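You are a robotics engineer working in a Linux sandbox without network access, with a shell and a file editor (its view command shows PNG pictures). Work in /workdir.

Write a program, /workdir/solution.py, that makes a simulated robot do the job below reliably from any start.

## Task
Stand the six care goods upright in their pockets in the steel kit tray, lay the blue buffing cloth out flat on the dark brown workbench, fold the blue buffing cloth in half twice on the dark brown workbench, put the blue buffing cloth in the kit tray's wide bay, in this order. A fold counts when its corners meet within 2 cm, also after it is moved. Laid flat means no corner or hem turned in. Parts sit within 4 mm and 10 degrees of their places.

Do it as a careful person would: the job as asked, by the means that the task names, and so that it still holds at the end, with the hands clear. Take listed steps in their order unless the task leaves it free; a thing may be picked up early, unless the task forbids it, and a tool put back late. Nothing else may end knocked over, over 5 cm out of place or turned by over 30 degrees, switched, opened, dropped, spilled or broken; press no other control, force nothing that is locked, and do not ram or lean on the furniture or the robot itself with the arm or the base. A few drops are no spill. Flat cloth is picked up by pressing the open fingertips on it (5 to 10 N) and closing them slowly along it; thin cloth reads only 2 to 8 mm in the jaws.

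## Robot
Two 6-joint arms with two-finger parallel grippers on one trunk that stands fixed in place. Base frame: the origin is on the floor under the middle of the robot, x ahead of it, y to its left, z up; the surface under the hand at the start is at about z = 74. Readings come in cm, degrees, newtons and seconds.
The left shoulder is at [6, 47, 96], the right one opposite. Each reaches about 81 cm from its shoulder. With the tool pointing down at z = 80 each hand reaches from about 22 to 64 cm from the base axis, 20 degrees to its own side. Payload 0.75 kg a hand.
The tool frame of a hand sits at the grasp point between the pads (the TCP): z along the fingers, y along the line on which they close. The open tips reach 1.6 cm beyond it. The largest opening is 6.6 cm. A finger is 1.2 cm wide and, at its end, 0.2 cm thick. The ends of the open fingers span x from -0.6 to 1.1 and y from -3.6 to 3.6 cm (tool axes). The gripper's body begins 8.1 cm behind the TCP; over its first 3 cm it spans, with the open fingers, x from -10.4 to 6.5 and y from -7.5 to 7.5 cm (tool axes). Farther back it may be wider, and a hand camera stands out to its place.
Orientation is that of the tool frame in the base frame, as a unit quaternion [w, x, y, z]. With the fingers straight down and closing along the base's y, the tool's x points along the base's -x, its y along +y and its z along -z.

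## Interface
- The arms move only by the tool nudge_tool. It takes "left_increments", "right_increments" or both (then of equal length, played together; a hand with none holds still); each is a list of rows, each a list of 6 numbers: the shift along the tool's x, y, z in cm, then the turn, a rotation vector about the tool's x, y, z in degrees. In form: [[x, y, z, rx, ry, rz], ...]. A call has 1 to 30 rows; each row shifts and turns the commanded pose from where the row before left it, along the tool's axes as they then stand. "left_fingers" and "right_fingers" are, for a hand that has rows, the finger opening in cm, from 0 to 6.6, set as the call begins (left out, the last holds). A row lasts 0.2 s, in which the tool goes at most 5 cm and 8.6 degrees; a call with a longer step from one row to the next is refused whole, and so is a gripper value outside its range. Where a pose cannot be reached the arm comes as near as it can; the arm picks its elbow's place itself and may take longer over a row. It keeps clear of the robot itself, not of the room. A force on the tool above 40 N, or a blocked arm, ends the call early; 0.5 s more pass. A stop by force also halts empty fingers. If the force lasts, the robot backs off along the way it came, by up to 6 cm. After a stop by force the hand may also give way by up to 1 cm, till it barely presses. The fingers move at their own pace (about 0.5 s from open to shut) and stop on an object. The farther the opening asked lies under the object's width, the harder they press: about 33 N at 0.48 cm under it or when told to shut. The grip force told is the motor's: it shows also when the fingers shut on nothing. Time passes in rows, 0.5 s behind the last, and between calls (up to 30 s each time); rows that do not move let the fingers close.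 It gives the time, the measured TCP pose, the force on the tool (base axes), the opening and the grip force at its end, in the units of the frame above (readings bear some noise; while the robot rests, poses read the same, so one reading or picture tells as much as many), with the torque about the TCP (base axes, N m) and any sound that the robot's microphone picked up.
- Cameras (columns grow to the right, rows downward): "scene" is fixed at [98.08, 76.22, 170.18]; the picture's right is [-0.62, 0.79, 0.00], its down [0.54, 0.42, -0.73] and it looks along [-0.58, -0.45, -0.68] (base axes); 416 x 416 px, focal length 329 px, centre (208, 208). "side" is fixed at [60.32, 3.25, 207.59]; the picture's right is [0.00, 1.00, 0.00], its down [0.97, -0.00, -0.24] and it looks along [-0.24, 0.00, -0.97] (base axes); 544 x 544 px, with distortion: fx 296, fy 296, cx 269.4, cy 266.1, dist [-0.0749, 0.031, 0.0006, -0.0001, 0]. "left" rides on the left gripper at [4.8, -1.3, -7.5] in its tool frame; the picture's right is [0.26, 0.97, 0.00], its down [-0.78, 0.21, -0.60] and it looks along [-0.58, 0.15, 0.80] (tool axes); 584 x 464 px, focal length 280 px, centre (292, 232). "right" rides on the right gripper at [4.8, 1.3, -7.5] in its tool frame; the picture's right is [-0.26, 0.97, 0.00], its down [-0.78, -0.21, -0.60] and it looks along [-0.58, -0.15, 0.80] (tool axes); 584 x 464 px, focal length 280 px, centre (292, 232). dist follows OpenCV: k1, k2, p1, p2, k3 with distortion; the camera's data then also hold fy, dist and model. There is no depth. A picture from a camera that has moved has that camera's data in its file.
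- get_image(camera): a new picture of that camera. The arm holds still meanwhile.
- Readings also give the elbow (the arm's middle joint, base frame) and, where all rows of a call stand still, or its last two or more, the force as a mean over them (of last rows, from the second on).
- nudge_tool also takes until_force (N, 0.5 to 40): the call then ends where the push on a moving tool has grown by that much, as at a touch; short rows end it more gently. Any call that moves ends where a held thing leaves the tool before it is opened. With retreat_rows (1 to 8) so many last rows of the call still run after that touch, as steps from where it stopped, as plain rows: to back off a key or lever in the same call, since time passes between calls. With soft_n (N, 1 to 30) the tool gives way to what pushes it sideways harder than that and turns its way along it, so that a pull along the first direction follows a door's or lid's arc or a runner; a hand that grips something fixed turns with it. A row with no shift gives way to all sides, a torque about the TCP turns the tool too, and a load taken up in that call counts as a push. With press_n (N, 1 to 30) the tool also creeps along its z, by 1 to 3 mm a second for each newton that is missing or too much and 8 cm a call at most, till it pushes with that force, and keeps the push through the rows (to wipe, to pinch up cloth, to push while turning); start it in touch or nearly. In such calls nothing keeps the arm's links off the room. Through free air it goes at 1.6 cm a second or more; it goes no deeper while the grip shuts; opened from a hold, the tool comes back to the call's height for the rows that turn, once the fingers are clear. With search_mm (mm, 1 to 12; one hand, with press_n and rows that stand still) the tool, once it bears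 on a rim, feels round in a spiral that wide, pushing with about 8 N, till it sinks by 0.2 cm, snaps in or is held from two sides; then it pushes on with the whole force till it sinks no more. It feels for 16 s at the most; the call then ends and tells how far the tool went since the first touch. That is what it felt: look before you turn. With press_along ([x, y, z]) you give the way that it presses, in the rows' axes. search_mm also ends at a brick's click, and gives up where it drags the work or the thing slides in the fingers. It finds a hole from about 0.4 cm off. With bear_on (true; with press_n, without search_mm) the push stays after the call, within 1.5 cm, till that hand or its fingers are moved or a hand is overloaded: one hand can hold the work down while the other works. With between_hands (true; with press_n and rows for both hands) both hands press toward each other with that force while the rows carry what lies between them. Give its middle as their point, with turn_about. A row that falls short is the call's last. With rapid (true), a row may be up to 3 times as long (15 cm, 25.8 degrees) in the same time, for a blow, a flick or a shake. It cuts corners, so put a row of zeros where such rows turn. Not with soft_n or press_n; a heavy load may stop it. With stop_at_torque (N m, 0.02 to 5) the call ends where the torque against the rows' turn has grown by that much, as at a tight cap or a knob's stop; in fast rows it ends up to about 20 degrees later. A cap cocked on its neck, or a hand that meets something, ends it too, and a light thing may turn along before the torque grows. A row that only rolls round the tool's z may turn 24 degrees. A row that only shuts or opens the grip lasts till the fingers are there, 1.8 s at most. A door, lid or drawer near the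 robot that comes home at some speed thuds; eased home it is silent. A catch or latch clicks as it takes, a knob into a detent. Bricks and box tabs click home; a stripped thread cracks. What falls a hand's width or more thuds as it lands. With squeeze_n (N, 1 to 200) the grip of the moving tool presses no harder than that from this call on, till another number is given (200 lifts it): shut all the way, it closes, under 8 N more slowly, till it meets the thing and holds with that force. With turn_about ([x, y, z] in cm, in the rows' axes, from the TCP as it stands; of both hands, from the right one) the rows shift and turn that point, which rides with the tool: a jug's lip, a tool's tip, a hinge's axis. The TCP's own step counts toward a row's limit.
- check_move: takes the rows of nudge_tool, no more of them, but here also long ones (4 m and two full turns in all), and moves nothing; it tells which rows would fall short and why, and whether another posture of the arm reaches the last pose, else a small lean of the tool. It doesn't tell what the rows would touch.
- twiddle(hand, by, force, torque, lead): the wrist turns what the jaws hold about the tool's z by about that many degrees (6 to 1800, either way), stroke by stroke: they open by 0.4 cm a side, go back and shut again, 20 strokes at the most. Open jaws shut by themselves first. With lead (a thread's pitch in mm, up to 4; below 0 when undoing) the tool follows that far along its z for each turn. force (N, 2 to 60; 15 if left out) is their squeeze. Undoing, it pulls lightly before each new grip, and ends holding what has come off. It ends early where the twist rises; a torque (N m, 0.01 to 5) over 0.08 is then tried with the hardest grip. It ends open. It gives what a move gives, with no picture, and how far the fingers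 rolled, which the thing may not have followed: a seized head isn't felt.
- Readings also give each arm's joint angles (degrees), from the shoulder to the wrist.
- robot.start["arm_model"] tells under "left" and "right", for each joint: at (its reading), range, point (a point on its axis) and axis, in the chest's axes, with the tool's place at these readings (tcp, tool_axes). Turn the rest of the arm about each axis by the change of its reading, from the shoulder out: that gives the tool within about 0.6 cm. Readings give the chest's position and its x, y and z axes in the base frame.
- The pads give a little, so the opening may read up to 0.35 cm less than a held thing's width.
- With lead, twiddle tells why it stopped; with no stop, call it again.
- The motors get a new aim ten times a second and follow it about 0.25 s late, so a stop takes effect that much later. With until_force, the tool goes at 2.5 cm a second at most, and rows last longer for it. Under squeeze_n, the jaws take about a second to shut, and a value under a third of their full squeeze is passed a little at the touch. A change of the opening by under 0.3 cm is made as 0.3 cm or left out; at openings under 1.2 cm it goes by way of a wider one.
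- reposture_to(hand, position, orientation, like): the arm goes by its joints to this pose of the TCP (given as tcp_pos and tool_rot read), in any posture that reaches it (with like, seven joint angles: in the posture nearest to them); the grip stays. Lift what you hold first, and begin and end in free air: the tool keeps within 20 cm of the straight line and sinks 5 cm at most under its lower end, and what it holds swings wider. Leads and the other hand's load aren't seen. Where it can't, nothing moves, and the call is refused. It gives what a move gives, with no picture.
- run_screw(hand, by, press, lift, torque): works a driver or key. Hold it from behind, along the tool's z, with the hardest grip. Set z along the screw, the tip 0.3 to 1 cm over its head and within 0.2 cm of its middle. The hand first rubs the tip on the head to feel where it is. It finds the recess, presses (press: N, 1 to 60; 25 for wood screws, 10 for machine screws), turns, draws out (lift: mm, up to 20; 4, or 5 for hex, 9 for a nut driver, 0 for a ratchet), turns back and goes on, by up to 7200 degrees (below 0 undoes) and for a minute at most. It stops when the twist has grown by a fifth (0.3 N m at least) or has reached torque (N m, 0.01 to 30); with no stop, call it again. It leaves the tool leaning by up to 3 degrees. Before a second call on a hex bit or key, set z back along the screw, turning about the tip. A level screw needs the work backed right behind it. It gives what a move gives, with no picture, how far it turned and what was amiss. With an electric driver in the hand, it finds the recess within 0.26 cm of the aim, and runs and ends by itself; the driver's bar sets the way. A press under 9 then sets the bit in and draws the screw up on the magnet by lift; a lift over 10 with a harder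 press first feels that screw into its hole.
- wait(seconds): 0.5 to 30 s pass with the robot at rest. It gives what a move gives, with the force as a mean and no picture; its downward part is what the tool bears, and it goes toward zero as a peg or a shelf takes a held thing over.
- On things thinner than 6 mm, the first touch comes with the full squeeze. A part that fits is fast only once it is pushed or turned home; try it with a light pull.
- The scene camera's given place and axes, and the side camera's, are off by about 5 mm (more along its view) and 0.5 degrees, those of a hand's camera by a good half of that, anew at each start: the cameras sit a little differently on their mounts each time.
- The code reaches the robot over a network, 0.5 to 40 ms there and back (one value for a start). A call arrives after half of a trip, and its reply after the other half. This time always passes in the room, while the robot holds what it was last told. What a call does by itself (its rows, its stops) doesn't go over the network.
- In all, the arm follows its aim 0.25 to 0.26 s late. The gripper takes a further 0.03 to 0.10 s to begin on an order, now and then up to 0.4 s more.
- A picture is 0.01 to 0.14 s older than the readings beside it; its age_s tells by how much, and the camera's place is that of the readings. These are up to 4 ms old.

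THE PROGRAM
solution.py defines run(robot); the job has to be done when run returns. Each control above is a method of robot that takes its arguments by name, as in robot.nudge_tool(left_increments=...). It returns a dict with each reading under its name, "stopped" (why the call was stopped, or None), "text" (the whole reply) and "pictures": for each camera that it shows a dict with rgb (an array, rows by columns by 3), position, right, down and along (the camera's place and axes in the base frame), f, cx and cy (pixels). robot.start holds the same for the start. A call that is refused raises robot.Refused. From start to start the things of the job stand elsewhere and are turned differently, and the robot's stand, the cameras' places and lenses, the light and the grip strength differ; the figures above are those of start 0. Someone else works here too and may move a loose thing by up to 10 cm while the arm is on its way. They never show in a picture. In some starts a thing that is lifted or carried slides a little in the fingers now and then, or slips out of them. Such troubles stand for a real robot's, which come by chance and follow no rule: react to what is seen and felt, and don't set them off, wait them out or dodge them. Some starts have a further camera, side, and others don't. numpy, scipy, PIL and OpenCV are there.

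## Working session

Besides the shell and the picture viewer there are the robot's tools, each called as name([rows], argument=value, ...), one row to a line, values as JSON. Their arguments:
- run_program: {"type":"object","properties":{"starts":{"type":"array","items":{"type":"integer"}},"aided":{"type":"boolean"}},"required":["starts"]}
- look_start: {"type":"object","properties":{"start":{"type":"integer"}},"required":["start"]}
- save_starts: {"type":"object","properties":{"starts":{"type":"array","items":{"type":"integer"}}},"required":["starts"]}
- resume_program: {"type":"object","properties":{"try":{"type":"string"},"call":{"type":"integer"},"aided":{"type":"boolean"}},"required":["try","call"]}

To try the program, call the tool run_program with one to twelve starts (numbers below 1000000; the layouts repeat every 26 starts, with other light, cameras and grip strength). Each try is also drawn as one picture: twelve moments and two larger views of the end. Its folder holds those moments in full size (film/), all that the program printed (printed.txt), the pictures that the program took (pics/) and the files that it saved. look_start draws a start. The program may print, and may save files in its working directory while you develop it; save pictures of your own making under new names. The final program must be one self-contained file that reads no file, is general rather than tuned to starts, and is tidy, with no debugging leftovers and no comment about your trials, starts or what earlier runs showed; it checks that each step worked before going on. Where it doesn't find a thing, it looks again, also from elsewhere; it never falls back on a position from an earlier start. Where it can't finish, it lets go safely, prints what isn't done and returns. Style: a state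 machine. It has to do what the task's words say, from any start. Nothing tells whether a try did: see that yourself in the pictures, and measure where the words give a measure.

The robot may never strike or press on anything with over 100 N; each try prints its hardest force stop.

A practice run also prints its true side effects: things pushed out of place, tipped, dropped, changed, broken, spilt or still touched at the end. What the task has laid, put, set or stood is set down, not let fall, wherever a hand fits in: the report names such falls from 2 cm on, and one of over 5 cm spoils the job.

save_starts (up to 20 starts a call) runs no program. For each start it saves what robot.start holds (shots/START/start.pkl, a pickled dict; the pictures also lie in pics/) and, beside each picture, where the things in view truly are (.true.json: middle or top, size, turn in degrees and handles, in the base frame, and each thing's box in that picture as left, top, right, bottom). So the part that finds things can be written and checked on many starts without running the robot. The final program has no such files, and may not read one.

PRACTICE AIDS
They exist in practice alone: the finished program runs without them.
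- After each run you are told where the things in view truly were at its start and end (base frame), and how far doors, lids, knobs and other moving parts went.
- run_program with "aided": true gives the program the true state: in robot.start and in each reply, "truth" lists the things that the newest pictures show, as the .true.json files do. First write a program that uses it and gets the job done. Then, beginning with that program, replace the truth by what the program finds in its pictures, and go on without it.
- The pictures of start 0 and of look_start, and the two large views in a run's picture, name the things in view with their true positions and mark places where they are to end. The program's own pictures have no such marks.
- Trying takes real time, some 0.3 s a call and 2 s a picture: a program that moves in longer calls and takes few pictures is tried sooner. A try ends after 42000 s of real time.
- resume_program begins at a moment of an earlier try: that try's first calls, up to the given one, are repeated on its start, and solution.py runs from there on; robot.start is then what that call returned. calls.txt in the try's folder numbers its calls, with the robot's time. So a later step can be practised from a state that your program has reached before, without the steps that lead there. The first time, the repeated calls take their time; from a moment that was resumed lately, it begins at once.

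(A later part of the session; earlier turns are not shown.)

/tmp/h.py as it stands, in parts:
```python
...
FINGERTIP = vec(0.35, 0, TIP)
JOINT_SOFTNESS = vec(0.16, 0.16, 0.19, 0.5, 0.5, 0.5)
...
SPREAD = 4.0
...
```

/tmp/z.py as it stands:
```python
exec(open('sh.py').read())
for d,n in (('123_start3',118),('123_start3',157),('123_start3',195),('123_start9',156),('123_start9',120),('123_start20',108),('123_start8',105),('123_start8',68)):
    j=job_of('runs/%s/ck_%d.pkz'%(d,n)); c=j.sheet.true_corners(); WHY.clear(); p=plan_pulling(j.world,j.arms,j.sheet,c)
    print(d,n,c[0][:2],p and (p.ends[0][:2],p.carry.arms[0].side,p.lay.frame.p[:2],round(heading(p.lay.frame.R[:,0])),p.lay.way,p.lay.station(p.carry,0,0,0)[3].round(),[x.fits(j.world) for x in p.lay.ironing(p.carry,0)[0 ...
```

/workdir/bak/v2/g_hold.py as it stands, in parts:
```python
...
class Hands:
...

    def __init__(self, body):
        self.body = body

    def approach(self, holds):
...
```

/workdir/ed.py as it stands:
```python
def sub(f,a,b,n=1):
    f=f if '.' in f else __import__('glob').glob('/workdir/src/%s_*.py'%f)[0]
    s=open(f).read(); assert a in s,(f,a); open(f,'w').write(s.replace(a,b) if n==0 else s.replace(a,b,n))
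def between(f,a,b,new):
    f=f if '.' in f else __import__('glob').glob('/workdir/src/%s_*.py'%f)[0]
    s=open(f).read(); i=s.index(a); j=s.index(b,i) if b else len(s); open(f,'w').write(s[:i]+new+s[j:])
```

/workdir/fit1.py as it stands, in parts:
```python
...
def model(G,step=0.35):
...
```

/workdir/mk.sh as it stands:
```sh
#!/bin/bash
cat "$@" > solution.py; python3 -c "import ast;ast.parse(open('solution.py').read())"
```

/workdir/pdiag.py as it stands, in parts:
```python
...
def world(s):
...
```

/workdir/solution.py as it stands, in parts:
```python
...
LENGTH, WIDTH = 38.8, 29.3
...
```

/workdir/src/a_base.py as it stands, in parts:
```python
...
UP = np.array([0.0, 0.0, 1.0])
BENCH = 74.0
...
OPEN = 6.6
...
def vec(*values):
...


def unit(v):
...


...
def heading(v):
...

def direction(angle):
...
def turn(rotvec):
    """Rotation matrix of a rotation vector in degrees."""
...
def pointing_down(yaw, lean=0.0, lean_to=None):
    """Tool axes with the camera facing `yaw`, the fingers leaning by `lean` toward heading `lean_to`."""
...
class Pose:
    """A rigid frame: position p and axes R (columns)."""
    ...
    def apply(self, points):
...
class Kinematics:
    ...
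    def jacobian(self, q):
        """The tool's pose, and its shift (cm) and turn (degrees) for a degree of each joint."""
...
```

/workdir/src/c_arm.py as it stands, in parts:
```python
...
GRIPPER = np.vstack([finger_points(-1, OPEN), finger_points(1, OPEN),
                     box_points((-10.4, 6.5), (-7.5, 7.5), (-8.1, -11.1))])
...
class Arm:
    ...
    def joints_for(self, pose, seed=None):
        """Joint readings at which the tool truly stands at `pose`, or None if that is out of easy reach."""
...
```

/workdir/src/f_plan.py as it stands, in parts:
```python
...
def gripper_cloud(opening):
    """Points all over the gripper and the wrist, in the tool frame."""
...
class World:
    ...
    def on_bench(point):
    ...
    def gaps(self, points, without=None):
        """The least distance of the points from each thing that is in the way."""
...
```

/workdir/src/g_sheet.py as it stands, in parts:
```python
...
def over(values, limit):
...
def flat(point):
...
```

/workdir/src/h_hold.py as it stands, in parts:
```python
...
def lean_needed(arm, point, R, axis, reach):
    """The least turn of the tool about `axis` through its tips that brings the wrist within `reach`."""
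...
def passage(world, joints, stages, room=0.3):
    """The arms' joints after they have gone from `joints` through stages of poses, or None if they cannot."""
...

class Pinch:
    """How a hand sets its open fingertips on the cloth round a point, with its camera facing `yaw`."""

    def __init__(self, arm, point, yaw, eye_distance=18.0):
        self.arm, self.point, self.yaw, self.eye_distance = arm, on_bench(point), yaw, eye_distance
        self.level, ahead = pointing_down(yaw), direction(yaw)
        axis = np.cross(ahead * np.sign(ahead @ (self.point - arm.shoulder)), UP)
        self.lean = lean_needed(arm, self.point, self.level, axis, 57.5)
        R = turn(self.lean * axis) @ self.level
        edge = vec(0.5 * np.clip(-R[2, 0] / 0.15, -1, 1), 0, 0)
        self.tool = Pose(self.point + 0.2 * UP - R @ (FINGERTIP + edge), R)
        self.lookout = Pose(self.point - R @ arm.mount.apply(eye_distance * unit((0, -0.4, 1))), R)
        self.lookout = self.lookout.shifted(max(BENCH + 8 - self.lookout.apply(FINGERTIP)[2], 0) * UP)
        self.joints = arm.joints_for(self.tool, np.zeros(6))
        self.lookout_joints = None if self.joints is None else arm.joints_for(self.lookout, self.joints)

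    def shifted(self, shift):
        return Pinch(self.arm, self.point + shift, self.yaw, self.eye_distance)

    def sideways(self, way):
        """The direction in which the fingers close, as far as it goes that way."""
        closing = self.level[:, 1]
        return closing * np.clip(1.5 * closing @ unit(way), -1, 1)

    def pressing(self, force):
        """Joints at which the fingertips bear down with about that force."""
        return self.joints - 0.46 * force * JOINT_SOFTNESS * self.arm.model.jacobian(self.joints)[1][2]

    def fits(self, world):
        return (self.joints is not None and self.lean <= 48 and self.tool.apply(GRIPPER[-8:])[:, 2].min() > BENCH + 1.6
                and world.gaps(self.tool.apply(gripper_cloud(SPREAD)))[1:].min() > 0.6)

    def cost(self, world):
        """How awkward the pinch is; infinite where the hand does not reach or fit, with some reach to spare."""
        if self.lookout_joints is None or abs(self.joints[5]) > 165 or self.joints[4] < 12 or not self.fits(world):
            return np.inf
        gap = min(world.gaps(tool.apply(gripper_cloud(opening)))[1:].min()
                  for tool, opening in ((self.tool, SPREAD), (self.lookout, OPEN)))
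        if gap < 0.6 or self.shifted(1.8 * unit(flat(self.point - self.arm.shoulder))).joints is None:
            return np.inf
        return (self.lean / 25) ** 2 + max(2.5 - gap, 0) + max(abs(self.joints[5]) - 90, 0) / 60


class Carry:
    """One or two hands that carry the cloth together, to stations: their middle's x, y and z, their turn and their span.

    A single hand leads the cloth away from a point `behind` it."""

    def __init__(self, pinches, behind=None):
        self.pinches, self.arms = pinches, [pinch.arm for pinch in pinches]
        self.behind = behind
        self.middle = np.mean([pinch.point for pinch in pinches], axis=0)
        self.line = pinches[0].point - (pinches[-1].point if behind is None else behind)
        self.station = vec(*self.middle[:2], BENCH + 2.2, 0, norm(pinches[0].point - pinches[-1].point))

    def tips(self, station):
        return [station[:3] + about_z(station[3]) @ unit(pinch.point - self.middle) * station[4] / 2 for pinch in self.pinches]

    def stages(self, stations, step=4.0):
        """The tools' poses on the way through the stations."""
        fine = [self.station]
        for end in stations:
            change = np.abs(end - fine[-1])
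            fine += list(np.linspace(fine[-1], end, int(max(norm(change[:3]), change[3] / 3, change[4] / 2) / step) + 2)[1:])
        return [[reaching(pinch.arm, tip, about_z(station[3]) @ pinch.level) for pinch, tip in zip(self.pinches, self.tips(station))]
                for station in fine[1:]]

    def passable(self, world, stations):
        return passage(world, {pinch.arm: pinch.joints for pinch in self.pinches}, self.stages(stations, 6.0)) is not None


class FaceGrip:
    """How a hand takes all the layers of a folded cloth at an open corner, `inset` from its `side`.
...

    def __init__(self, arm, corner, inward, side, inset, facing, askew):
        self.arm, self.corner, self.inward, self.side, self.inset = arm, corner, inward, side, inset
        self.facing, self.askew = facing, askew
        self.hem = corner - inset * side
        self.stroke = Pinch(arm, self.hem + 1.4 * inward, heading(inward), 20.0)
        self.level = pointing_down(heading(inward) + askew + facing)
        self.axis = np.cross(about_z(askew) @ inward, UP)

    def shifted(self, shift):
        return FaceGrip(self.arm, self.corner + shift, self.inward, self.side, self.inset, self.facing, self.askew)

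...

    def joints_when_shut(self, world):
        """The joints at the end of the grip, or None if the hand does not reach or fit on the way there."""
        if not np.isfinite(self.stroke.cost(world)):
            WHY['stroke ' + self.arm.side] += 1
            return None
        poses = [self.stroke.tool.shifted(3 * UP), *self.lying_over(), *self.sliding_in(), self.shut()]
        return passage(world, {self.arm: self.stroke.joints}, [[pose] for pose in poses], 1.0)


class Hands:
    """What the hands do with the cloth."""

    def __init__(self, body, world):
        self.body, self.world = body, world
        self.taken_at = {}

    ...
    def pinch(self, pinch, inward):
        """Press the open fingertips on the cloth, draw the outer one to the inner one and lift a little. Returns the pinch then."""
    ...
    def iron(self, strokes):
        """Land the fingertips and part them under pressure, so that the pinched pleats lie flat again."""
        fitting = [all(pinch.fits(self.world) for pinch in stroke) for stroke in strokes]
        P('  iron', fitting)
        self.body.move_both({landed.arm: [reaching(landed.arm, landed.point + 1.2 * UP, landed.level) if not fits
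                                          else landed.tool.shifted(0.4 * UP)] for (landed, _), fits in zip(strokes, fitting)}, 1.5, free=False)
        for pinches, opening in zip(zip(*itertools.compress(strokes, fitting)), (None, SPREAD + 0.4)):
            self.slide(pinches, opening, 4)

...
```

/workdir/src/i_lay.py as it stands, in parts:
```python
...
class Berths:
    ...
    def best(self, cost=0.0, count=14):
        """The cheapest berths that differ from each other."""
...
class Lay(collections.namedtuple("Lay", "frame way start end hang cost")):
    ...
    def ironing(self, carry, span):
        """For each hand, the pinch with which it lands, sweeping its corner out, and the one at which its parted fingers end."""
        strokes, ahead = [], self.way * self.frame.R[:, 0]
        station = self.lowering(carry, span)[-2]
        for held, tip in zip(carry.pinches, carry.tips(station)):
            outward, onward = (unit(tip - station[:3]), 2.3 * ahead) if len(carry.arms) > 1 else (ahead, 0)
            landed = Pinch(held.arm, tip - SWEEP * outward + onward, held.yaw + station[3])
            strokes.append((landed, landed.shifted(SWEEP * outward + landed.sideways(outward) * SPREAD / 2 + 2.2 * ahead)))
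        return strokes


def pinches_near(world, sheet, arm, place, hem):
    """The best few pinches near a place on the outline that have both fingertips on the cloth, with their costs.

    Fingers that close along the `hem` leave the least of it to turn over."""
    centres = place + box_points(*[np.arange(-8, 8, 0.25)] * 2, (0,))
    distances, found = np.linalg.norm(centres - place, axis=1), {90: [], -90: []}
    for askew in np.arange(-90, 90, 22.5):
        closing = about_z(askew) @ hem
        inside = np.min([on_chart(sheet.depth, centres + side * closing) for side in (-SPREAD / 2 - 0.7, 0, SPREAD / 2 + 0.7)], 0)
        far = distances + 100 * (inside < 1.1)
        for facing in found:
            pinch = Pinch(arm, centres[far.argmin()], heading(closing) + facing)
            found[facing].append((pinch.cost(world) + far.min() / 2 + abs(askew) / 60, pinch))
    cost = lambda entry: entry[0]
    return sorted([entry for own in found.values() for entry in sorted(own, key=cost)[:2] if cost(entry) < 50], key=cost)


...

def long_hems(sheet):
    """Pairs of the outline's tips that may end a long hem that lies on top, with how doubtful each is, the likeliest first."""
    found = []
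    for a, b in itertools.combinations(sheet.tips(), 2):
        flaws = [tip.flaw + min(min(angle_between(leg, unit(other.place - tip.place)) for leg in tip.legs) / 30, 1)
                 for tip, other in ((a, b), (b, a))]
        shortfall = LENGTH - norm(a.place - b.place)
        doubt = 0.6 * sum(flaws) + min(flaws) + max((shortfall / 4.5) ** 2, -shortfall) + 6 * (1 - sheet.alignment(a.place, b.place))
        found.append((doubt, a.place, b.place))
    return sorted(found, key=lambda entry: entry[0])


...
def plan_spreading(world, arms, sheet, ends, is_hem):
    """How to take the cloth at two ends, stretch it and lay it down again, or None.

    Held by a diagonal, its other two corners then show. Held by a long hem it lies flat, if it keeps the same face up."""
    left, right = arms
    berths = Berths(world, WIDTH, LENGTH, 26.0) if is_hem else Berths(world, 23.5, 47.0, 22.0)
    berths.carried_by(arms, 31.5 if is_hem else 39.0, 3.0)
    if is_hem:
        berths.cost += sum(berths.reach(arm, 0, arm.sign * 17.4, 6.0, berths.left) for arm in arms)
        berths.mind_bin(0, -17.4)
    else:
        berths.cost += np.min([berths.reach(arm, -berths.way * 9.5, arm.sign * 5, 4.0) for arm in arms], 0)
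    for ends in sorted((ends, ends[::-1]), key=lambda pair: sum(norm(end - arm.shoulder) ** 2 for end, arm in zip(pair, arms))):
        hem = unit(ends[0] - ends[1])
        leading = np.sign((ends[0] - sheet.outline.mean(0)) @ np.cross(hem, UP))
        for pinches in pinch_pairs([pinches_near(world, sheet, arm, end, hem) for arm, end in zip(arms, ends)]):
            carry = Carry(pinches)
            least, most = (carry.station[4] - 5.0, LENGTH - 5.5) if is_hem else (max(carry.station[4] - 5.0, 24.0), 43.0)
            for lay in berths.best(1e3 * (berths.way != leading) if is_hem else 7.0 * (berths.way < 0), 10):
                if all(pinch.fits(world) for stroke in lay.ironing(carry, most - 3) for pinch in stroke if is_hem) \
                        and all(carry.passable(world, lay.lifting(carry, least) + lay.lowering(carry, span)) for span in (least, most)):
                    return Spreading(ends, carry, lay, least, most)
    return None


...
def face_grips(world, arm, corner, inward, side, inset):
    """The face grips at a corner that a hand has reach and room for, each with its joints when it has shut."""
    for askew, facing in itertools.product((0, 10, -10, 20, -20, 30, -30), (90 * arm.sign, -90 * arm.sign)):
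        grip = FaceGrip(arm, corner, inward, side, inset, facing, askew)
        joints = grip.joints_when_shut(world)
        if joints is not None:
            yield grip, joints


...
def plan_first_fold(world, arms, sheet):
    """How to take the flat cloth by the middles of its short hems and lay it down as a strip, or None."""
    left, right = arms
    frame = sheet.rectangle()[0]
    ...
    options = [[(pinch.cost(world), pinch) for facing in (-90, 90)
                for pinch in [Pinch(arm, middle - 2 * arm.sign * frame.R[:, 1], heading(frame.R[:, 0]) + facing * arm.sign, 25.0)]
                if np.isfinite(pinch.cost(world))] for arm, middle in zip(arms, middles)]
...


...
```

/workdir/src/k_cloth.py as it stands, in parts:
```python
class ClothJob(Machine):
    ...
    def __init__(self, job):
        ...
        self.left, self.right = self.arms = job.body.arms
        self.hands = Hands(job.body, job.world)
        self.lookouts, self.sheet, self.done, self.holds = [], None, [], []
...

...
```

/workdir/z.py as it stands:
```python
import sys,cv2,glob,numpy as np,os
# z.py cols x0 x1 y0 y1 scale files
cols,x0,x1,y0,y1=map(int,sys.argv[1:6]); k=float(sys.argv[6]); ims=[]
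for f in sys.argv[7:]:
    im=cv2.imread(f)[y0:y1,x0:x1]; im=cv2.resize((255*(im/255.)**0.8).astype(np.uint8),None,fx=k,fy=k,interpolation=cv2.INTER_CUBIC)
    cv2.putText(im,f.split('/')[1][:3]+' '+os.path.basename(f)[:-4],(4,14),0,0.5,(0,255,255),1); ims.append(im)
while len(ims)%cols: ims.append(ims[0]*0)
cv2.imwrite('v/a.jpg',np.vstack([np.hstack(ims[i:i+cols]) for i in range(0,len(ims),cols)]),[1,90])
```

```bash
cd /workdir && cat /tmp/s1.txt /tmp/s2.txt | sed 's/array//g; s/  */ /g' | awk '/== layout (3|24|17|0) /{p=1;n=0} /== layout (4|5|9|13|20|12) /{p=0} p&&n++<11' | cut -c1-200
```

```text
== layout 3 tray [41.6 50.3] 177 table [ 60. -10.5]
PULL [([31.68, 4.2 , 74. ])] left [38.5 14. ] 90 1 spin -127 cost 1.3
 plan [38.6 34.8] [38.6 -8.4] [(([38.6 , 30.55]), 0, 0.0), (([38.6 , -3.65]), 0, 0.0)] lay [46. 3.5] -6 1 hang 22.0 cost 0.6
TROUBLE cramped [46.15 3.66 74. ]
 plan [59.8 26.2] [ 54.8 -21.2] [(([58.55, 21.45]), -6, 4.0), (([ 54.55, -16.7 ]), 174, 3.0)] lay [46. -4.] -6 1 hang 22.0 cost 0.8
 plan [60.2 18.38] [33.8 -9.35] [(([57.2 , 14.88]), -44, 10.0), (([37.3 , -7.35]), -44, 0.0)] lay [41.5 -4. ] 0 -1 hang 26.0 cost 1.8
 plan [56.2 15.2] [ 56.2 -23.2] [(([55.2, 11.7]), 0, 12.0), (([ 55.2, -19.7]), 180, 0.0)] lay [41.5 -2.5] 0 1 hang 26.0 cost 2.9
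FOLD1 [(([41.5, 15. ]), -90, 0.0), (([ 41.5, -19.8]), 90, 0.0)] lay [ 35.5 -20.5] 6 -1 cost 10.5
 why {'room left plate': 1, 'room right rags': 16, 'joints right': 16, 'room right plate': 2}
FOLD2 [ 44.87 -39.07] [40.83 -0.37] -90 -10 0.0
 why {'room right rags': 2, 'joints right': 2}
== layout 24 tray [32.7 21.2] 94 table [ 50. -40.5]
PULL [([34.48, -8.6 , 74. ])] right [ 34. -19.] 90 1 spin -2 cost 0.0
 plan [34. 1.6] [ 34. -41.4] [(([34. , -2.65]), 0, 0.0), (([ 34. , -36.65]), 180, 0.0)] lay [ 38.5 -20.5] 0 1 hang 22.0 cost 13.4
 why {'room right bin': 36, 'joints left': 12, 'room right plate': 12, 'room left t': 1}
 plan [49.84 3.36] [ 27.03 -27.23] [(([46.84, -0.39]), -59, 15.0), (([ 30.03, -24.73]), -37, 0.0)] lay [ 44.5 -13. ] 6 -1 hang 26.0 cost 3.5
TROUBLE cramped [ 44.55 -13. 74. ]
TROUBLE cramped [ 44.55 -13. 74. ]
PULL [([56.88, 7.6 , 74. ])] left [58. 8.] 60 1 spin 8 cost 5.7
TROUBLE cramped [59.66 7.01 74. ]
 why {'room right bin': 22, 'joints left': 30, 'room right plate': 8, 'joints right': 20}
PULL [([68.18, 26. , 74. ])] left [56.5 8. ] 54 1 spin -10 cost 6.9
== layout 17 tray [36.3 13.6] 91 table [ 55. -35.5]
PULL [([ 27.83, -12.63, 74. ])] right [ 34. -23.5] 90 1 spin -83 cost 0.8
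 plan [34. -2.8] [ 34. -45.8] [(([33. , -6.8]), -22, 11.0), (([ 34. , -41.05]), 0, 0.0)] lay [ 38.5 -25. ] 0 -1 hang 22.0 cost 17.6
 why {'joints left': 3, 'room left t': 2, 'room left foam': 2, 'room left plate': 2}
TROUBLE cramped [ 38.4 -25. 74. ]
TROUBLE cramped [ 38.4 -25. 74. ]
 why {'room left t': 37, 'joints left': 16, 'room left walls': 4, 'room left plate': 12, 'room right plate': 4, 'room left foam': 7}
PULL [([ 50. , -31.78, 74. ])] right [ 34. -31.] 90 -1 spin -68 cost 1.6
TROUBLE cramped [ 32.12 -30.94 74. ]
 why {'joints left': 17, 'room left t': 9, 'room left foam': 4, 'room left plate': 3, 'room right plate': 7}
PULL [([ 34. , -51.8, 74. ])] right [ 40. -31.] 102 -1 spin 12 cost 1.7
== layout 0 tray [37.7 28.3] -89 table [ 60. -30.5]
PULL [([38.4 , -0.96, 74. ])] right [ 43. -19.] 102 1 spin -75 cost 0.9
 plan [38.6 1.2] [ 47.6 -40.8] [(([38.6 , -3.05]), -10, 10.0), (([ 46.6 , -36.05]), 12, 0.0)] lay [ 43. -13.] 0 1 hang 22.0 cost 1.6
 plan [31.6 -6.25] [ 54.4 -36.8] [(([35.6, -6. ]), -76, 10.0), (([ 51.4, -32.8]), 59, 0.0)] lay [47.5 -8.5] 24 -1 hang 26.0 cost 3.5
TROUBLE cramped [47.52 -8.5 74. ]
 plan [29.6 4.6] [ 68.8 -20.2] [(([32.6 , 2.35]), 238, 0.0), (([ 65.05, -18.2 ]), 170, 35.0)] lay [ 43. -13.] 0 1 hang 22.0 cost 1.8
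 plan [31.6 -6.25] [ 54.4 -36.8] [(([35.6, -6. ]), -76, 10.0), (([ 51.4, -32.8]), 59, 0.0)] lay [49. -5.5] 12 -1 hang 26.0 cost 5.2
FOLD1 [(([45.41, 11.62]), -78, 0.0), (([ 52.68, -22.58]), 102, 0.0)] lay [ 38.5 -25. ] 12 -1 cost 2.9
FOLD2 [ 49.84 -42.42] [41.66 -4.33] -90 10 0.0
 why {'joints right': 2}
STOW [41.68 -4.37] 90 0 14.0 way 1 [14.79 19.88]
```

```bash
cd /workdir && python3 - <<'E'
from ed import *
between('h',"class Pinch:","class Carry:",'''class Pinch:
    """How a hand sets its open fingertips on the cloth round a point, with its camera facing `yaw`.

    It leans about the line of its fingertips as far as reach and room ask; `joints` is None where no lean will do."""

    def __init__(self, world, arm, point, yaw, eye_distance=18.0):
        self.world, self.arm, self.point, self.yaw, self.eye_distance = world, arm, on_bench(point), yaw, eye_distance
        self.level, ahead = pointing_down(yaw), direction(yaw)
        axis = np.cross(ahead * np.sign(ahead @ (self.point - arm.shoulder)), UP)
        least, self.joints = lean_needed(arm, self.point, self.level, axis, 57.5), None
        for self.lean in [lean for lean in (least, least + 10, least + 20, least + 30) if lean <= 48] + [-12, -24] * int(least == 0):
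            R = turn(self.lean * axis) @ self.level
            edge = vec(0.5 * np.clip(-R[2, 0] / 0.15, -1, 1), 0, 0)
            self.tool = Pose(self.point + 0.2 * UP - R @ (FINGERTIP + edge), R)
            self.gap = min(world.gaps(self.tool.apply(gripper_cloud(SPREAD)))[1:].min(), self.tool.apply(GRIPPER[-8:])[:, 2].min() - BENCH - 0.8)
            self.joints = arm.joints_for(self.tool, np.zeros(6)) if self.gap > 0.8 else None
            if self.joints is not None:
                break

    def shifted(self, shift):
        return Pinch(self.world, self.arm, self.point + shift, self.yaw, self.eye_distance)

    def sideways(self, way):
        """The direction in which the fingers close, as far as it goes that way."""
        closing = self.level[:, 1]
        return closing * np.clip(1.5 * closing @ unit(way), -1, 1)

    def pressing(self, force):
        """Joints at which the fingertips bear down with about that force."""
        return self.joints - 0.46 * force * JOINT_SOFTNESS * self.arm.model.jacobian(self.joints)[1][2]

    @functools.cached_property
    def lookout_joints(self):
        """Joints above the pinch at which the camera looks at its place, or None."""
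        tool = Pose(self.point - self.tool.R @ self.arm.mount.apply(self.eye_distance * unit((0, -0.4, 1))), self.tool.R)
        for height in (8, 11, 14):
            tool = tool.shifted(over(BENCH + height, tool.apply(FINGERTIP)[2]) * UP)
            if self.world.gaps(tool.apply(gripper_cloud(OPEN))).min() > 1.0:
                return self.arm.joints_for(tool, self.joints)
        return None

    @functools.cached_property
    def cost(self):
        """How awkward the pinch is; infinite where the hand does not reach or fit, with some reach to spare."""
        if self.joints is None or abs(self.joints[5]) > 165 or self.joints[4] < 12 or self.lookout_joints is None \\
                or self.shifted(1.8 * unit(flat(self.point - self.arm.shoulder))).joints is None:
            return np.inf
        return (self.lean / 25) ** 2 + 0.6 * over(2.5, self.gap) + over(abs(self.joints[5]), 90) / 60


''')
sub('h',"def __init__(self, arm, corner, inward, side, inset, facing, askew):\n        self.arm, self.corner,","def __init__(self, world, arm, corner, inward, side, inset, facing, askew):\n        self.world, self.arm, self.corner,")
sub('h',"self.inset = arm, corner, inward, side, inset","self.inset = world, arm, corner, inward, side, inset")
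sub('h',"Pinch(arm, self.hem","Pinch(world, arm, self.hem")
sub('h',"FaceGrip(self.arm, self.corner + shift","FaceGrip(self.world, self.arm, self.corner + shift")
sub('h',"def joints_when_shut(self, world):","def joints_when_shut(self):")
sub('h',"self.stroke.cost(world)","self.stroke.cost")
sub('h',"return passage(world, {self.arm: self.stroke.joints}","return passage(self.world, {self.arm: self.stroke.joints}")
sub('h',"all(pinch.fits(self.world) for pinch in stroke)","all(pinch.joints is not None for pinch in stroke)")
sub('h',"""    def __init__(self, body, world):
        self.body, self.world = body, world
""","""    def __init__(self, body):
        self.body = body
""")
sub('k',"Hands(job.body, job.world)","Hands(job.body)")
sub('i',"Pinch(held.arm, tip - SWEEP","Pinch(held.world, held.arm, tip - SWEEP")
sub('i',"Pinch(arm, centres","Pinch(world, arm, centres")
sub('i',"Pinch(arm, middle -","Pinch(world, arm, middle -")
sub('i',"pinch.cost(world)","pinch.cost",0)
sub('i',"all(pinch.fits(world) for stroke","all(pinch.joints is not None for stroke")
sub('i',"FaceGrip(arm, corner","FaceGrip(world, arm, corner")
sub('i',"grip.joints_when_shut(world)","grip.joints_when_shut()")
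E
sed -i 's/x.fits(j.world)/x.joints is not None/' /tmp/z.py
(timeout 500 python3 -u sim.py 3 24 17 > /tmp/s1.txt 2>&1 & timeout 500 python3 -u sim.py 0 9 13 20 12 > /tmp/s2.txt 2>&1; wait); cat /tmp/s1.txt /tmp/s2.txt | sed 's/array//g; s/  */ /g' | grep -v "FOLD2\|STOW" | sed 's/\[(.*)\] lay/lay/' | cut -c1-150
```

```text
== layout 3 tray [41.6 50.3] 177 table [ 60. -10.5]
PULL [([31.68, 4.2 , 74. ])] left [38.5 14. ] 90 1 spin -127 cost 1.3
 plan [38.6 34.8] [38.6 -8.4] lay [46. 3.5] -6 1 hang 22.0 cost 0.6
 plan [60.14 26. ] [33.8 -1.95] lay [41.5 0.5] 0 -1 hang 26.0 cost 1.7
 plan [56.2 19.8] [ 56.2 -18.6] lay [41.5 0.5] 0 1 hang 26.0 cost 2.8
FOLD1 lay [ 35.5 -20.5] 6 -1 cost 10.5
 why {'room left plate': 1, 'room right rags': 16, 'joints right': 16, 'room right plate': 2}
 why {'room right rags': 2, 'joints right': 2}
END ['flat', 'first fold', 'second fold', 'bay'] {'spread': 4, 'pull': 1, 'first fold': 1, 'second fold': 1, 'stow': 1} calls 195 sim 384 cpu 9
== layout 24 tray [32.7 21.2] 94 table [ 50. -40.5]
PULL [([34.48, -8.6 , 74. ])] right [ 34. -19.] 90 1 spin -2 cost 0.0
 plan [34. 1.6] [ 34. -41.4] lay [ 38.5 -20.5] 0 1 hang 22.0 cost 13.4
 why {'room right bin': 36, 'joints left': 12, 'room right plate': 12, 'room left t': 1}
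 plan [49.84 3.36] [ 27.03 -27.23] lay [ 41.5 -14.5] 12 -1 hang 26.0 cost 1.4
 plan [51.42 7.58] [ 59.77 -30.4 ] lay [ 41.5 -13. ] 6 1 hang 26.0 cost 10.0
 why {'room right bin': 2}
TROUBLE cramped [ 41.59 -12.99 74. ]
 plan [53.85 7.6 ] [ 58.2 -30.51] lay [ 47.5 -11.5] 18 1 hang 26.0 cost 9.4
TROUBLE cramped [ 47.5 -11.5 74. ]
END [] {'spread': 6, 'pull': 1, 'first fold': 2} calls 157 sim 287 cpu 13
== layout 17 tray [36.3 13.6] 91 table [ 55. -35.5]
PULL [([ 27.83, -12.63, 74. ])] right [ 34. -23.5] 90 1 spin -83 cost 0.8
 plan [34. -2.8] [ 34. -45.8] lay [ 38.5 -25. ] 0 -1 hang 22.0 cost 17.6
 why {'joints left': 3, 'room left t': 2, 'room left foam': 2, 'room left plate': 2}
TROUBLE cramped [ 38.4 -25. 74. ]
TROUBLE cramped [ 38.4 -25. 74. ]
 why {'room left t': 33, 'joints left': 8, 'room left walls': 2, 'room left plate': 11, 'room right plate': 18, 'room left foam': 8}
PULL [([ 50. , -31.78, 74. ])] right [ 34. -31.] 90 -1 spin -68 cost 1.6
TROUBLE cramped [ 32.12 -30.94 74. ]
 why {'joints left': 17, 'room left t': 9, 'room left foam': 4, 'room left plate': 3, 'room right plate': 7}
PULL [([ 34. , -51.8, 74. ])] right [ 40. -31.] 102 -1 spin 12 cost 1.7
TROUBLE cramped [ 38.03 -31.27 74. ]
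PULL [([ 44.2, -51.2, 74. ])] right [ 44.5 -29.5] 90 -1 spin -6 cost 2.0
END [] {'spread': 6, 'pull': 4} calls 125 sim 234 cpu 17
== layout 0 tray [37.7 28.3] -89 table [ 60. -30.5]
PULL [([38.4 , -0.96, 74. ])] right [ 43. -19.] 102 1 spin -75 cost 0.9
 plan [38.6 1.2] [ 47.6 -40.8] lay [ 43. -13.] 0 1 hang 22.0 cost 1.6
 plan [31.6 -6.25] [ 54.4 -36.8] lay [41.5 -7. ] 0 -1 hang 26.0 cost 2.2
 plan [56.2 12.11] [ 56.11 -26.2 ] lay [41.5 -7. ] 0 1 hang 26.0 cost 2.8
FOLD1 lay [ 38.5 -25. ] 12 -1 cost 2.9
 why {'joints right': 2}
END ['flat', 'first fold', 'second fold', 'bay'] {'spread': 4, 'pull': 1, 'first fold': 1, 'second fold': 1, 'stow': 1} calls 189 sim 361 cpu 8
== layout 9 tray [37.7 30.6] -90 table [ 60. -20.5]
PULL [([30.4 , 4.17, 74. ])] left [56.5 8. ] 54 -1 spin 73 cost 5.1
 why {'joints left': 2}
 plan [69.8 26. ] [44.2 -8.8] lay [ 41.5 -10. ] 0 1 hang 22.0 cost 1.3
 why {'room right bin': 1}
 plan [30. -3.22] [ 53.14 -33.6 ] lay [41.5 -5.5] 0 -1 hang 26.0 cost 1.8
 plan [56.17 13.8 ] [ 56.2 -24.57] lay [41.5 -5.5] 0 1 hang 26.0 cost 3.0
FOLD1 lay [ 35.5 -25. ] 6 -1 cost 7.6
 why {'joints right': 18, 'room right rags': 12}
 why {'room right rags': 2, 'joints right': 2}
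END ['flat', 'first fold', 'second fold', 'bay'] {'spread': 4, 'pull': 1, 'first fold': 1, 'second fold': 1, 'stow': 1} calls 191 sim 375 cpu 8
== layout 13 tray [32.7 28.5] -92 table [ 55. -35.5]
PULL [([ 26.2 , -14.78, 74. ])] right [ 34. -20.5] 90 -1 spin 60 cost 0.5
 plan [34. 2.] [ 34. -41.] lay [ 41.5 -13. ] -6 1 hang 22.0 cost 3.5
 plan [30.8 -5.05] [ 50.2 -37.6] lay [44.5 -8.5] 12 -1 hang 26.0 cost 0.7
 plan [54.42 13.58] [ 62.77 -24.4 ] lay [46. -7.] 18 1 hang 26.0 cost 3.1
FOLD1 lay [ 35.5 -25. ] 6 -1 cost 2.8
 why {'joints right': 4}
 why {'joints right': 4}
 why {'room left plate': 1}
END ['flat', 'first fold', 'second fold', 'bay'] {'spread': 4, 'pull': 1, 'first fold': 1, 'second fold': 1, 'stow': 1} calls 197 sim 365 cpu 9
== layout 20 tray [38. 33.4] -90 table [ 60. -30.5]
PULL [([28.52, -4.88, 74. ])] right [ 43. -19.] 102 1 spin -27 cost 0.5
 plan [38.6 1.2] [ 47.6 -40.8] lay [44.5 -7. ] 0 1 hang 22.0 cost 1.0
 plan [33. -0.22] [ 56.14 -30.6 ] lay [46. -2.5] 6 -1 hang 26.0 cost 1.0
 plan [58.6 18.15] [ 62.6 -19.99] lay [43. -2.5] 0 1 hang 26.0 cost 1.5
FOLD1 lay [ 38.5 -25. ] 12 -1 cost 2.9
 why {'joints right': 2}
END ['flat', 'first fold', 'second fold', 'bay'] {'spread': 4, 'pull': 1, 'first fold': 1, 'second fold': 1, 'stow': 1} calls 194 sim 370 cpu 8
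== layout 12 tray [42.7 53.8] 178 table [ 60. -10.5]
PULL [([32.48, 7.2 , 74. ])] left [38.5 17. ] 90 1 spin -139 cost 1.3
 plan [38.6 37.6] [38.6 -5.4] lay [46. 3.5] -6 1 hang 22.0 cost 0.6
 plan [60.14 26. ] [33.8 -1.95] lay [41.5 0.5] 0 -1 hang 26.0 cost 1.7
 plan [56.2 19.8] [ 56.2 -18.6] lay [41.5 0.5] 0 1 hang 26.0 cost 2.8
FOLD1 lay [ 35.5 -20.5] 6 -1 cost 10.5
 why {'room left plate': 1, 'room right rags': 16, 'joints right': 16, 'room right plate': 2}
 why {'room right rags': 2, 'joints right': 2}
END ['flat', 'first fold', 'second fold', 'bay'] {'spread': 4, 'pull': 1, 'first fold': 1, 'second fold': 1, 'stow': 1} calls 197 sim 393 cpu 9
```

```bash
cd /workdir && python3 - <<'E'
from ed import *
sub('i',"""    options = [[(pinch.cost, pinch) for facing in (-90, 90)
                for pinch in [Pinch(world, arm, middle - 2 * arm.sign * frame.R[:, 1], heading(frame.R[:, 0]) + facing * arm.sign, 25.0)]
                if np.isfinite(pinch.cost)] for arm, middle in zip(arms, middles)]
""","""    options = [folding_pinches(world, arm, middle, frame) for arm, middle in zip(arms, middles)]
""")
sub('i',"""def long_hems(sheet):""",'''def folding_pinches(world, arm, middle, frame):
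    """The pinches, with their costs, that a hand can make at the middle of the flat cloth's short hem."""
    pinches = [Pinch(world, arm, middle - 2 * arm.sign * frame.R[:, 1], heading(frame.R[:, 0]) + facing, 25.0) for facing in (-90, 90)]
    return [(pinch.cost, pinch) for pinch in pinches if np.isfinite(pinch.cost)]


def long_hems(sheet):''')
sub('i',"""            for lay in berths.best(1e3 * (berths.way != leading) if is_hem else 7.0 * (berths.way < 0), 10):
""","""            lays = berths.best(1e3 * (berths.way != leading), 40) if is_hem else berths.best(7.0 * (berths.way < 0), 16)
            for lay in itertools.islice(filter(foldable, lays), 12):
""")
sub('i',"""    for ends in sorted((ends, ends[::-1])""","""    foldable = lambda lay: not is_hem or all(folding_pinches(world, arm, lay.frame.apply((0, arm.sign * y, 0)), lay.frame)
                                             for arm in arms for y in (LENGTH / 2 - 1, LENGTH / 2 + 1))
    for ends in sorted((ends, ends[::-1])""")
E
timeout 500 python3 -u sim.py 24 | sed 's/array//g; s/  */ /g' | grep -v "FOLD2\|STOW" | sed 's/\[(.*)\] lay/lay/' | cut -c1-150; ./mk.sh src/[a-k]_*.py src/dev3.py && echo "goods=0,gate=1,once=1,real=900" > opts.txt
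```

```text
== layout 24 tray [32.7 21.2] 94 table [ 50. -40.5]
PULL [([34.48, -8.6 , 74. ])] right [ 34. -19.] 90 1 spin -2 cost 0.0
 plan [34. 1.6] [ 34. -41.4] lay [ 38.5 -20.5] 0 1 hang 22.0 cost 13.4
 why {'room right bin': 36, 'joints left': 12, 'room right plate': 24, 'room left t': 1}
 plan [49.84 3.36] [ 27.03 -27.23] lay [ 41.5 -13. ] 6 -1 hang 26.0 cost 2.0
TROUBLE cramped [ 41.58 -12.99 74. ]
TROUBLE cramped [ 41.58 -12.99 74. ]
 why {'room right bin': 78, 'room right plate': 32, 'room left t': 4}
PULL [([54. , 7.58, 74. ])] left [58. 8.] 60 1 spin 9 cost 5.7
TROUBLE cramped [59.66 7.01 74. ]
 why {'room right bin': 22, 'joints left': 34, 'room right plate': 12, 'room left plate': 4, 'joints right': 24}
PULL [([68.18, 26. , 74. ])] left [56.5 8. ] 54 1 spin -10 cost 6.9
END [] {'spread': 6, 'pull': 3} calls 143 sim 289 cpu 35
```

run_program(starts=[3,12,9,20], aided=true)

```text
start 3: the program ran to its end; ended at 614 s after 312 calls; force stops 0; side effects: none; picture: runs/125_start3/film.png
truly, at the start (base frame, cm): steel kit tray middle [41.6, 50.3, 75.4], turned 177.0 degrees; polish bottle middle [72.2, 30.2, 78.4], turned -132.0 degrees; wax jar middle [66.9, 23.3, 76.0], turned -173.0 degrees; buffing bar middle [62.7, 61.3, 77.1], turned 64.0 degrees; buffing bar middle [54.7, 25.8, 77.1], turned 13.0 degrees; scouring block middle [67.2, 43.8, 76.3], turned -131.0 degrees; hand brush middle [61.5, 32.6, 76.5], turned -6.0 degrees; blue buffing cloth middle [41.3, 8.2, 76.2], its own corners [[43.1, 2.5, 74.2], [51.8, 2.3, 74.1], [44.2, 1.3, 76.5], [34.8, 19.5, 75.3]], 21% lying open; dark brown workbench top [60.0, -10.5, 74.0], turned -90.0 degrees; kit tray's wide bay top [38.1, 50.5, 74.4], turned 177.0 degrees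; washer middle [70.8, -14.7, 76.0], turned -90.0 degrees; sleeve nut middle [72.8, -12.5, 76.3], turned 36.0 degrees
truly, at the end (base frame, cm): steel kit tray middle [41.6, 50.3, 75.4], turned 177.0 degrees; polish bottle middle [72.2, 30.2, 78.4], turned -132.0 degrees; wax jar middle [66.9, 23.3, 76.0], turned -173.0 degrees; buffing bar middle [62.7, 61.3, 77.1], turned 64.0 degrees; buffing bar middle [54.7, 25.8, 77.1], turned 13.0 degrees; scouring block middle [67.2, 43.8, 76.3], turned -131.0 degrees; hand brush middle [61.5, 32.6, 76.5], turned -6.0 degrees; blue buffing cloth middle [48.8, 2.8, 74.7], its own corners [[55.1, -17.3, 74.1], [32.1, -4.9, 75.8], [61.1, 18.5, 74.1], [58.0, 18.7, 76.0]], 53% lying open; dark brown workbench top [60.0, -10.5, 74.0], turned -90.0 degrees; kit tray's wide bay top [38.1, 50.5, 74.4], turned 177.0 degrees

start 12: the program ran to its end; ended at 547 s after 305 calls; force stops 0; side effects: none; picture: runs/125_start12/film.png
truly, at the start (base frame, cm): steel kit tray middle [42.7, 53.8, 75.4], turned 178.0 degrees; polish bottle middle [65.7, 52.1, 78.4], turned 144.0 degrees; wax jar middle [55.4, 26.3, 76.0], turned -40.0 degrees; buffing bar middle [60.6, 62.2, 77.1], turned 110.0 degrees; buffing bar middle [72.5, 29.5, 77.1], turned 23.0 degrees; scouring block middle [58.8, 15.4, 76.3], turned -26.0 degrees; hand brush middle [75.3, 36.9, 76.5], turned -147.0 degrees; blue buffing cloth middle [40.2, 12.0, 76.5], its own corners [[42.5, 6.4, 74.1], [52.0, 7.4, 74.1], [44.3, 7.2, 77.4], [29.4, 20.2, 74.1]], 19% lying open; dark brown workbench top [60.0, -10.5, 74.0], turned -90.0 degrees; kit tray's wide bay top [39.2, 53.9, 74.4], turned 178.0 degrees
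truly, at the end (base frame, cm): steel kit tray middle [42.7, 53.8, 75.4], turned 178.0 degrees; polish bottle middle [65.7, 52.1, 78.4], turned 144.0 degrees; wax jar middle [55.4, 26.3, 76.0], turned -40.0 degrees; buffing bar middle [60.6, 62.2, 77.1], turned 110.0 degrees; buffing bar middle [72.5, 29.5, 77.1], turned 23.0 degrees; scouring block middle [58.8, 15.4, 76.3], turned -26.0 degrees; hand brush middle [75.3, 36.9, 76.5], turned -147.0 degrees; blue buffing cloth middle [40.2, -10.3, 74.1], its own corners [[54.3, 9.8, 74.5], [26.3, 7.6, 74.1], [25.9, -30.7, 74.1], [51.6, -27.2, 75.5]], 99% lying open; dark brown workbench top [60.0, -10.5, 74.0], turned -90.0 degrees; kit tray's wide bay top [39.2, 53.9, 74.4], turned 178.0 degrees
truly, parts that move: spray bottle trigger turns from 0 (shut) to 20 (open) degrees: -0 at the start, -0 to -0 on the way, -0 at the end

start 9: the program ran to its end; ended at 591 s after 321 calls; force stops 0; side effects: none; picture: runs/125_start9/film.png
truly, at the start (base frame, cm): steel kit tray middle [37.7, 30.6, 75.4], turned -90.0 degrees; polish bottle middle [58.1, 51.8, 78.4], turned -51.0 degrees; wax jar middle [66.2, 19.2, 76.0], turned 170.0 degrees; buffing bar middle [59.6, 37.8, 77.1], turned -96.0 degrees; buffing bar middle [75.8, 47.4, 77.1], turned 123.0 degrees; scouring block middle [58.9, 43.6, 76.3], turned 135.0 degrees; hand brush middle [54.4, 17.9, 76.5], turned -58.0 degrees; blue buffing cloth middle [44.3, -0.5, 76.3], its own corners [[46.8, -5.8, 74.1], [55.5, -4.8, 74.1], [48.4, -5.9, 78.7], [31.8, 4.2, 74.1]], 21% lying open; dark brown workbench top [60.0, -20.5, 74.0], turned -90.0 degrees; kit tray's wide bay top [37.7, 27.1, 74.4], turned -90.0 degrees; sleeve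 nut middle [88.9, 34.0, 93.5], turned -90.0 degrees; washer middle [89.9, 34.0, 93.0], turned -90.0 degrees
truly, at the end (base frame, cm): steel kit tray middle [37.7, 30.6, 75.4], turned -90.0 degrees; polish bottle middle [58.1, 51.8, 78.4], turned -51.0 degrees; wax jar middle [66.2, 19.2, 76.0], turned 170.0 degrees; buffing bar middle [59.6, 37.8, 77.1], turned -96.0 degrees; buffing bar middle [75.8, 47.4, 77.1], turned 123.0 degrees; scouring block middle [58.9, 43.6, 76.3], turned 135.0 degrees; hand brush middle [54.4, 17.9, 76.5], turned -58.0 degrees; blue buffing cloth middle [35.1, -15.0, 74.7], its own corners [[40.7, -4.5, 74.1], [41.2, -5.2, 74.2], [39.3, -3.2, 75.3], [40.4, -8.4, 75.1]], 26% lying open; dark brown workbench top [60.0, -20.5, 74.0], turned -90.0 degrees; kit tray's wide bay top [37.7, 27.1, 74.4], turned -90.0 degrees

start 20: the program ran to its end; ended at 669 s after 362 calls; force stops 0; side effects: none; picture: runs/125_start20/film.png
truly, at the start (base frame, cm): steel kit tray middle [38.0, 33.4, 75.4], turned -90.0 degrees; polish bottle middle [55.5, 28.5, 78.4], turned 39.0 degrees; wax jar middle [64.7, 12.3, 76.0], turned 86.0 degrees; buffing bar middle [73.6, 42.4, 77.1], turned 46.0 degrees; buffing bar middle [73.8, 32.1, 77.1], turned 169.0 degrees; scouring block middle [74.5, 19.5, 76.3], turned 27.0 degrees; hand brush middle [58.5, 37.3, 76.5], turned -103.0 degrees; blue buffing cloth middle [40.9, -12.1, 76.5], its own corners [[43.7, -18.1, 74.1], [53.2, -16.0, 74.1], [44.9, -17.9, 78.3], [28.1, -6.3, 74.2]], 19% lying open; dark brown workbench top [60.0, -30.5, 74.0], turned -90.0 degrees; kit tray's wide bay top [37.9, 29.9, 74.4], turned -90.0 degrees
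truly, at the end (base frame, cm): steel kit tray middle [38.0, 33.4, 75.4], turned -90.0 degrees; polish bottle middle [55.5, 28.5, 78.4], turned 39.0 degrees; wax jar middle [64.7, 12.3, 76.0], turned 86.0 degrees; buffing bar middle [73.6, 42.4, 77.1], turned 46.0 degrees; buffing bar middle [73.8, 32.1, 77.1], turned 169.0 degrees; scouring block middle [74.5, 19.5, 76.3], turned 27.0 degrees; hand brush middle [58.5, 37.3, 76.5], turned -103.0 degrees; blue buffing cloth middle [34.2, -11.8, 74.6], its own corners [[38.9, -0.5, 76.3], [38.6, -0.4, 75.0], [38.6, -3.0, 74.1], [37.2, -4.8, 74.2]], 27% lying open; dark brown workbench top [60.0, -30.5, 74.0], turned -90.0 degrees; kit tray's wide bay top [37.9, 29.9, 74.4], turned -90.0 degrees
```

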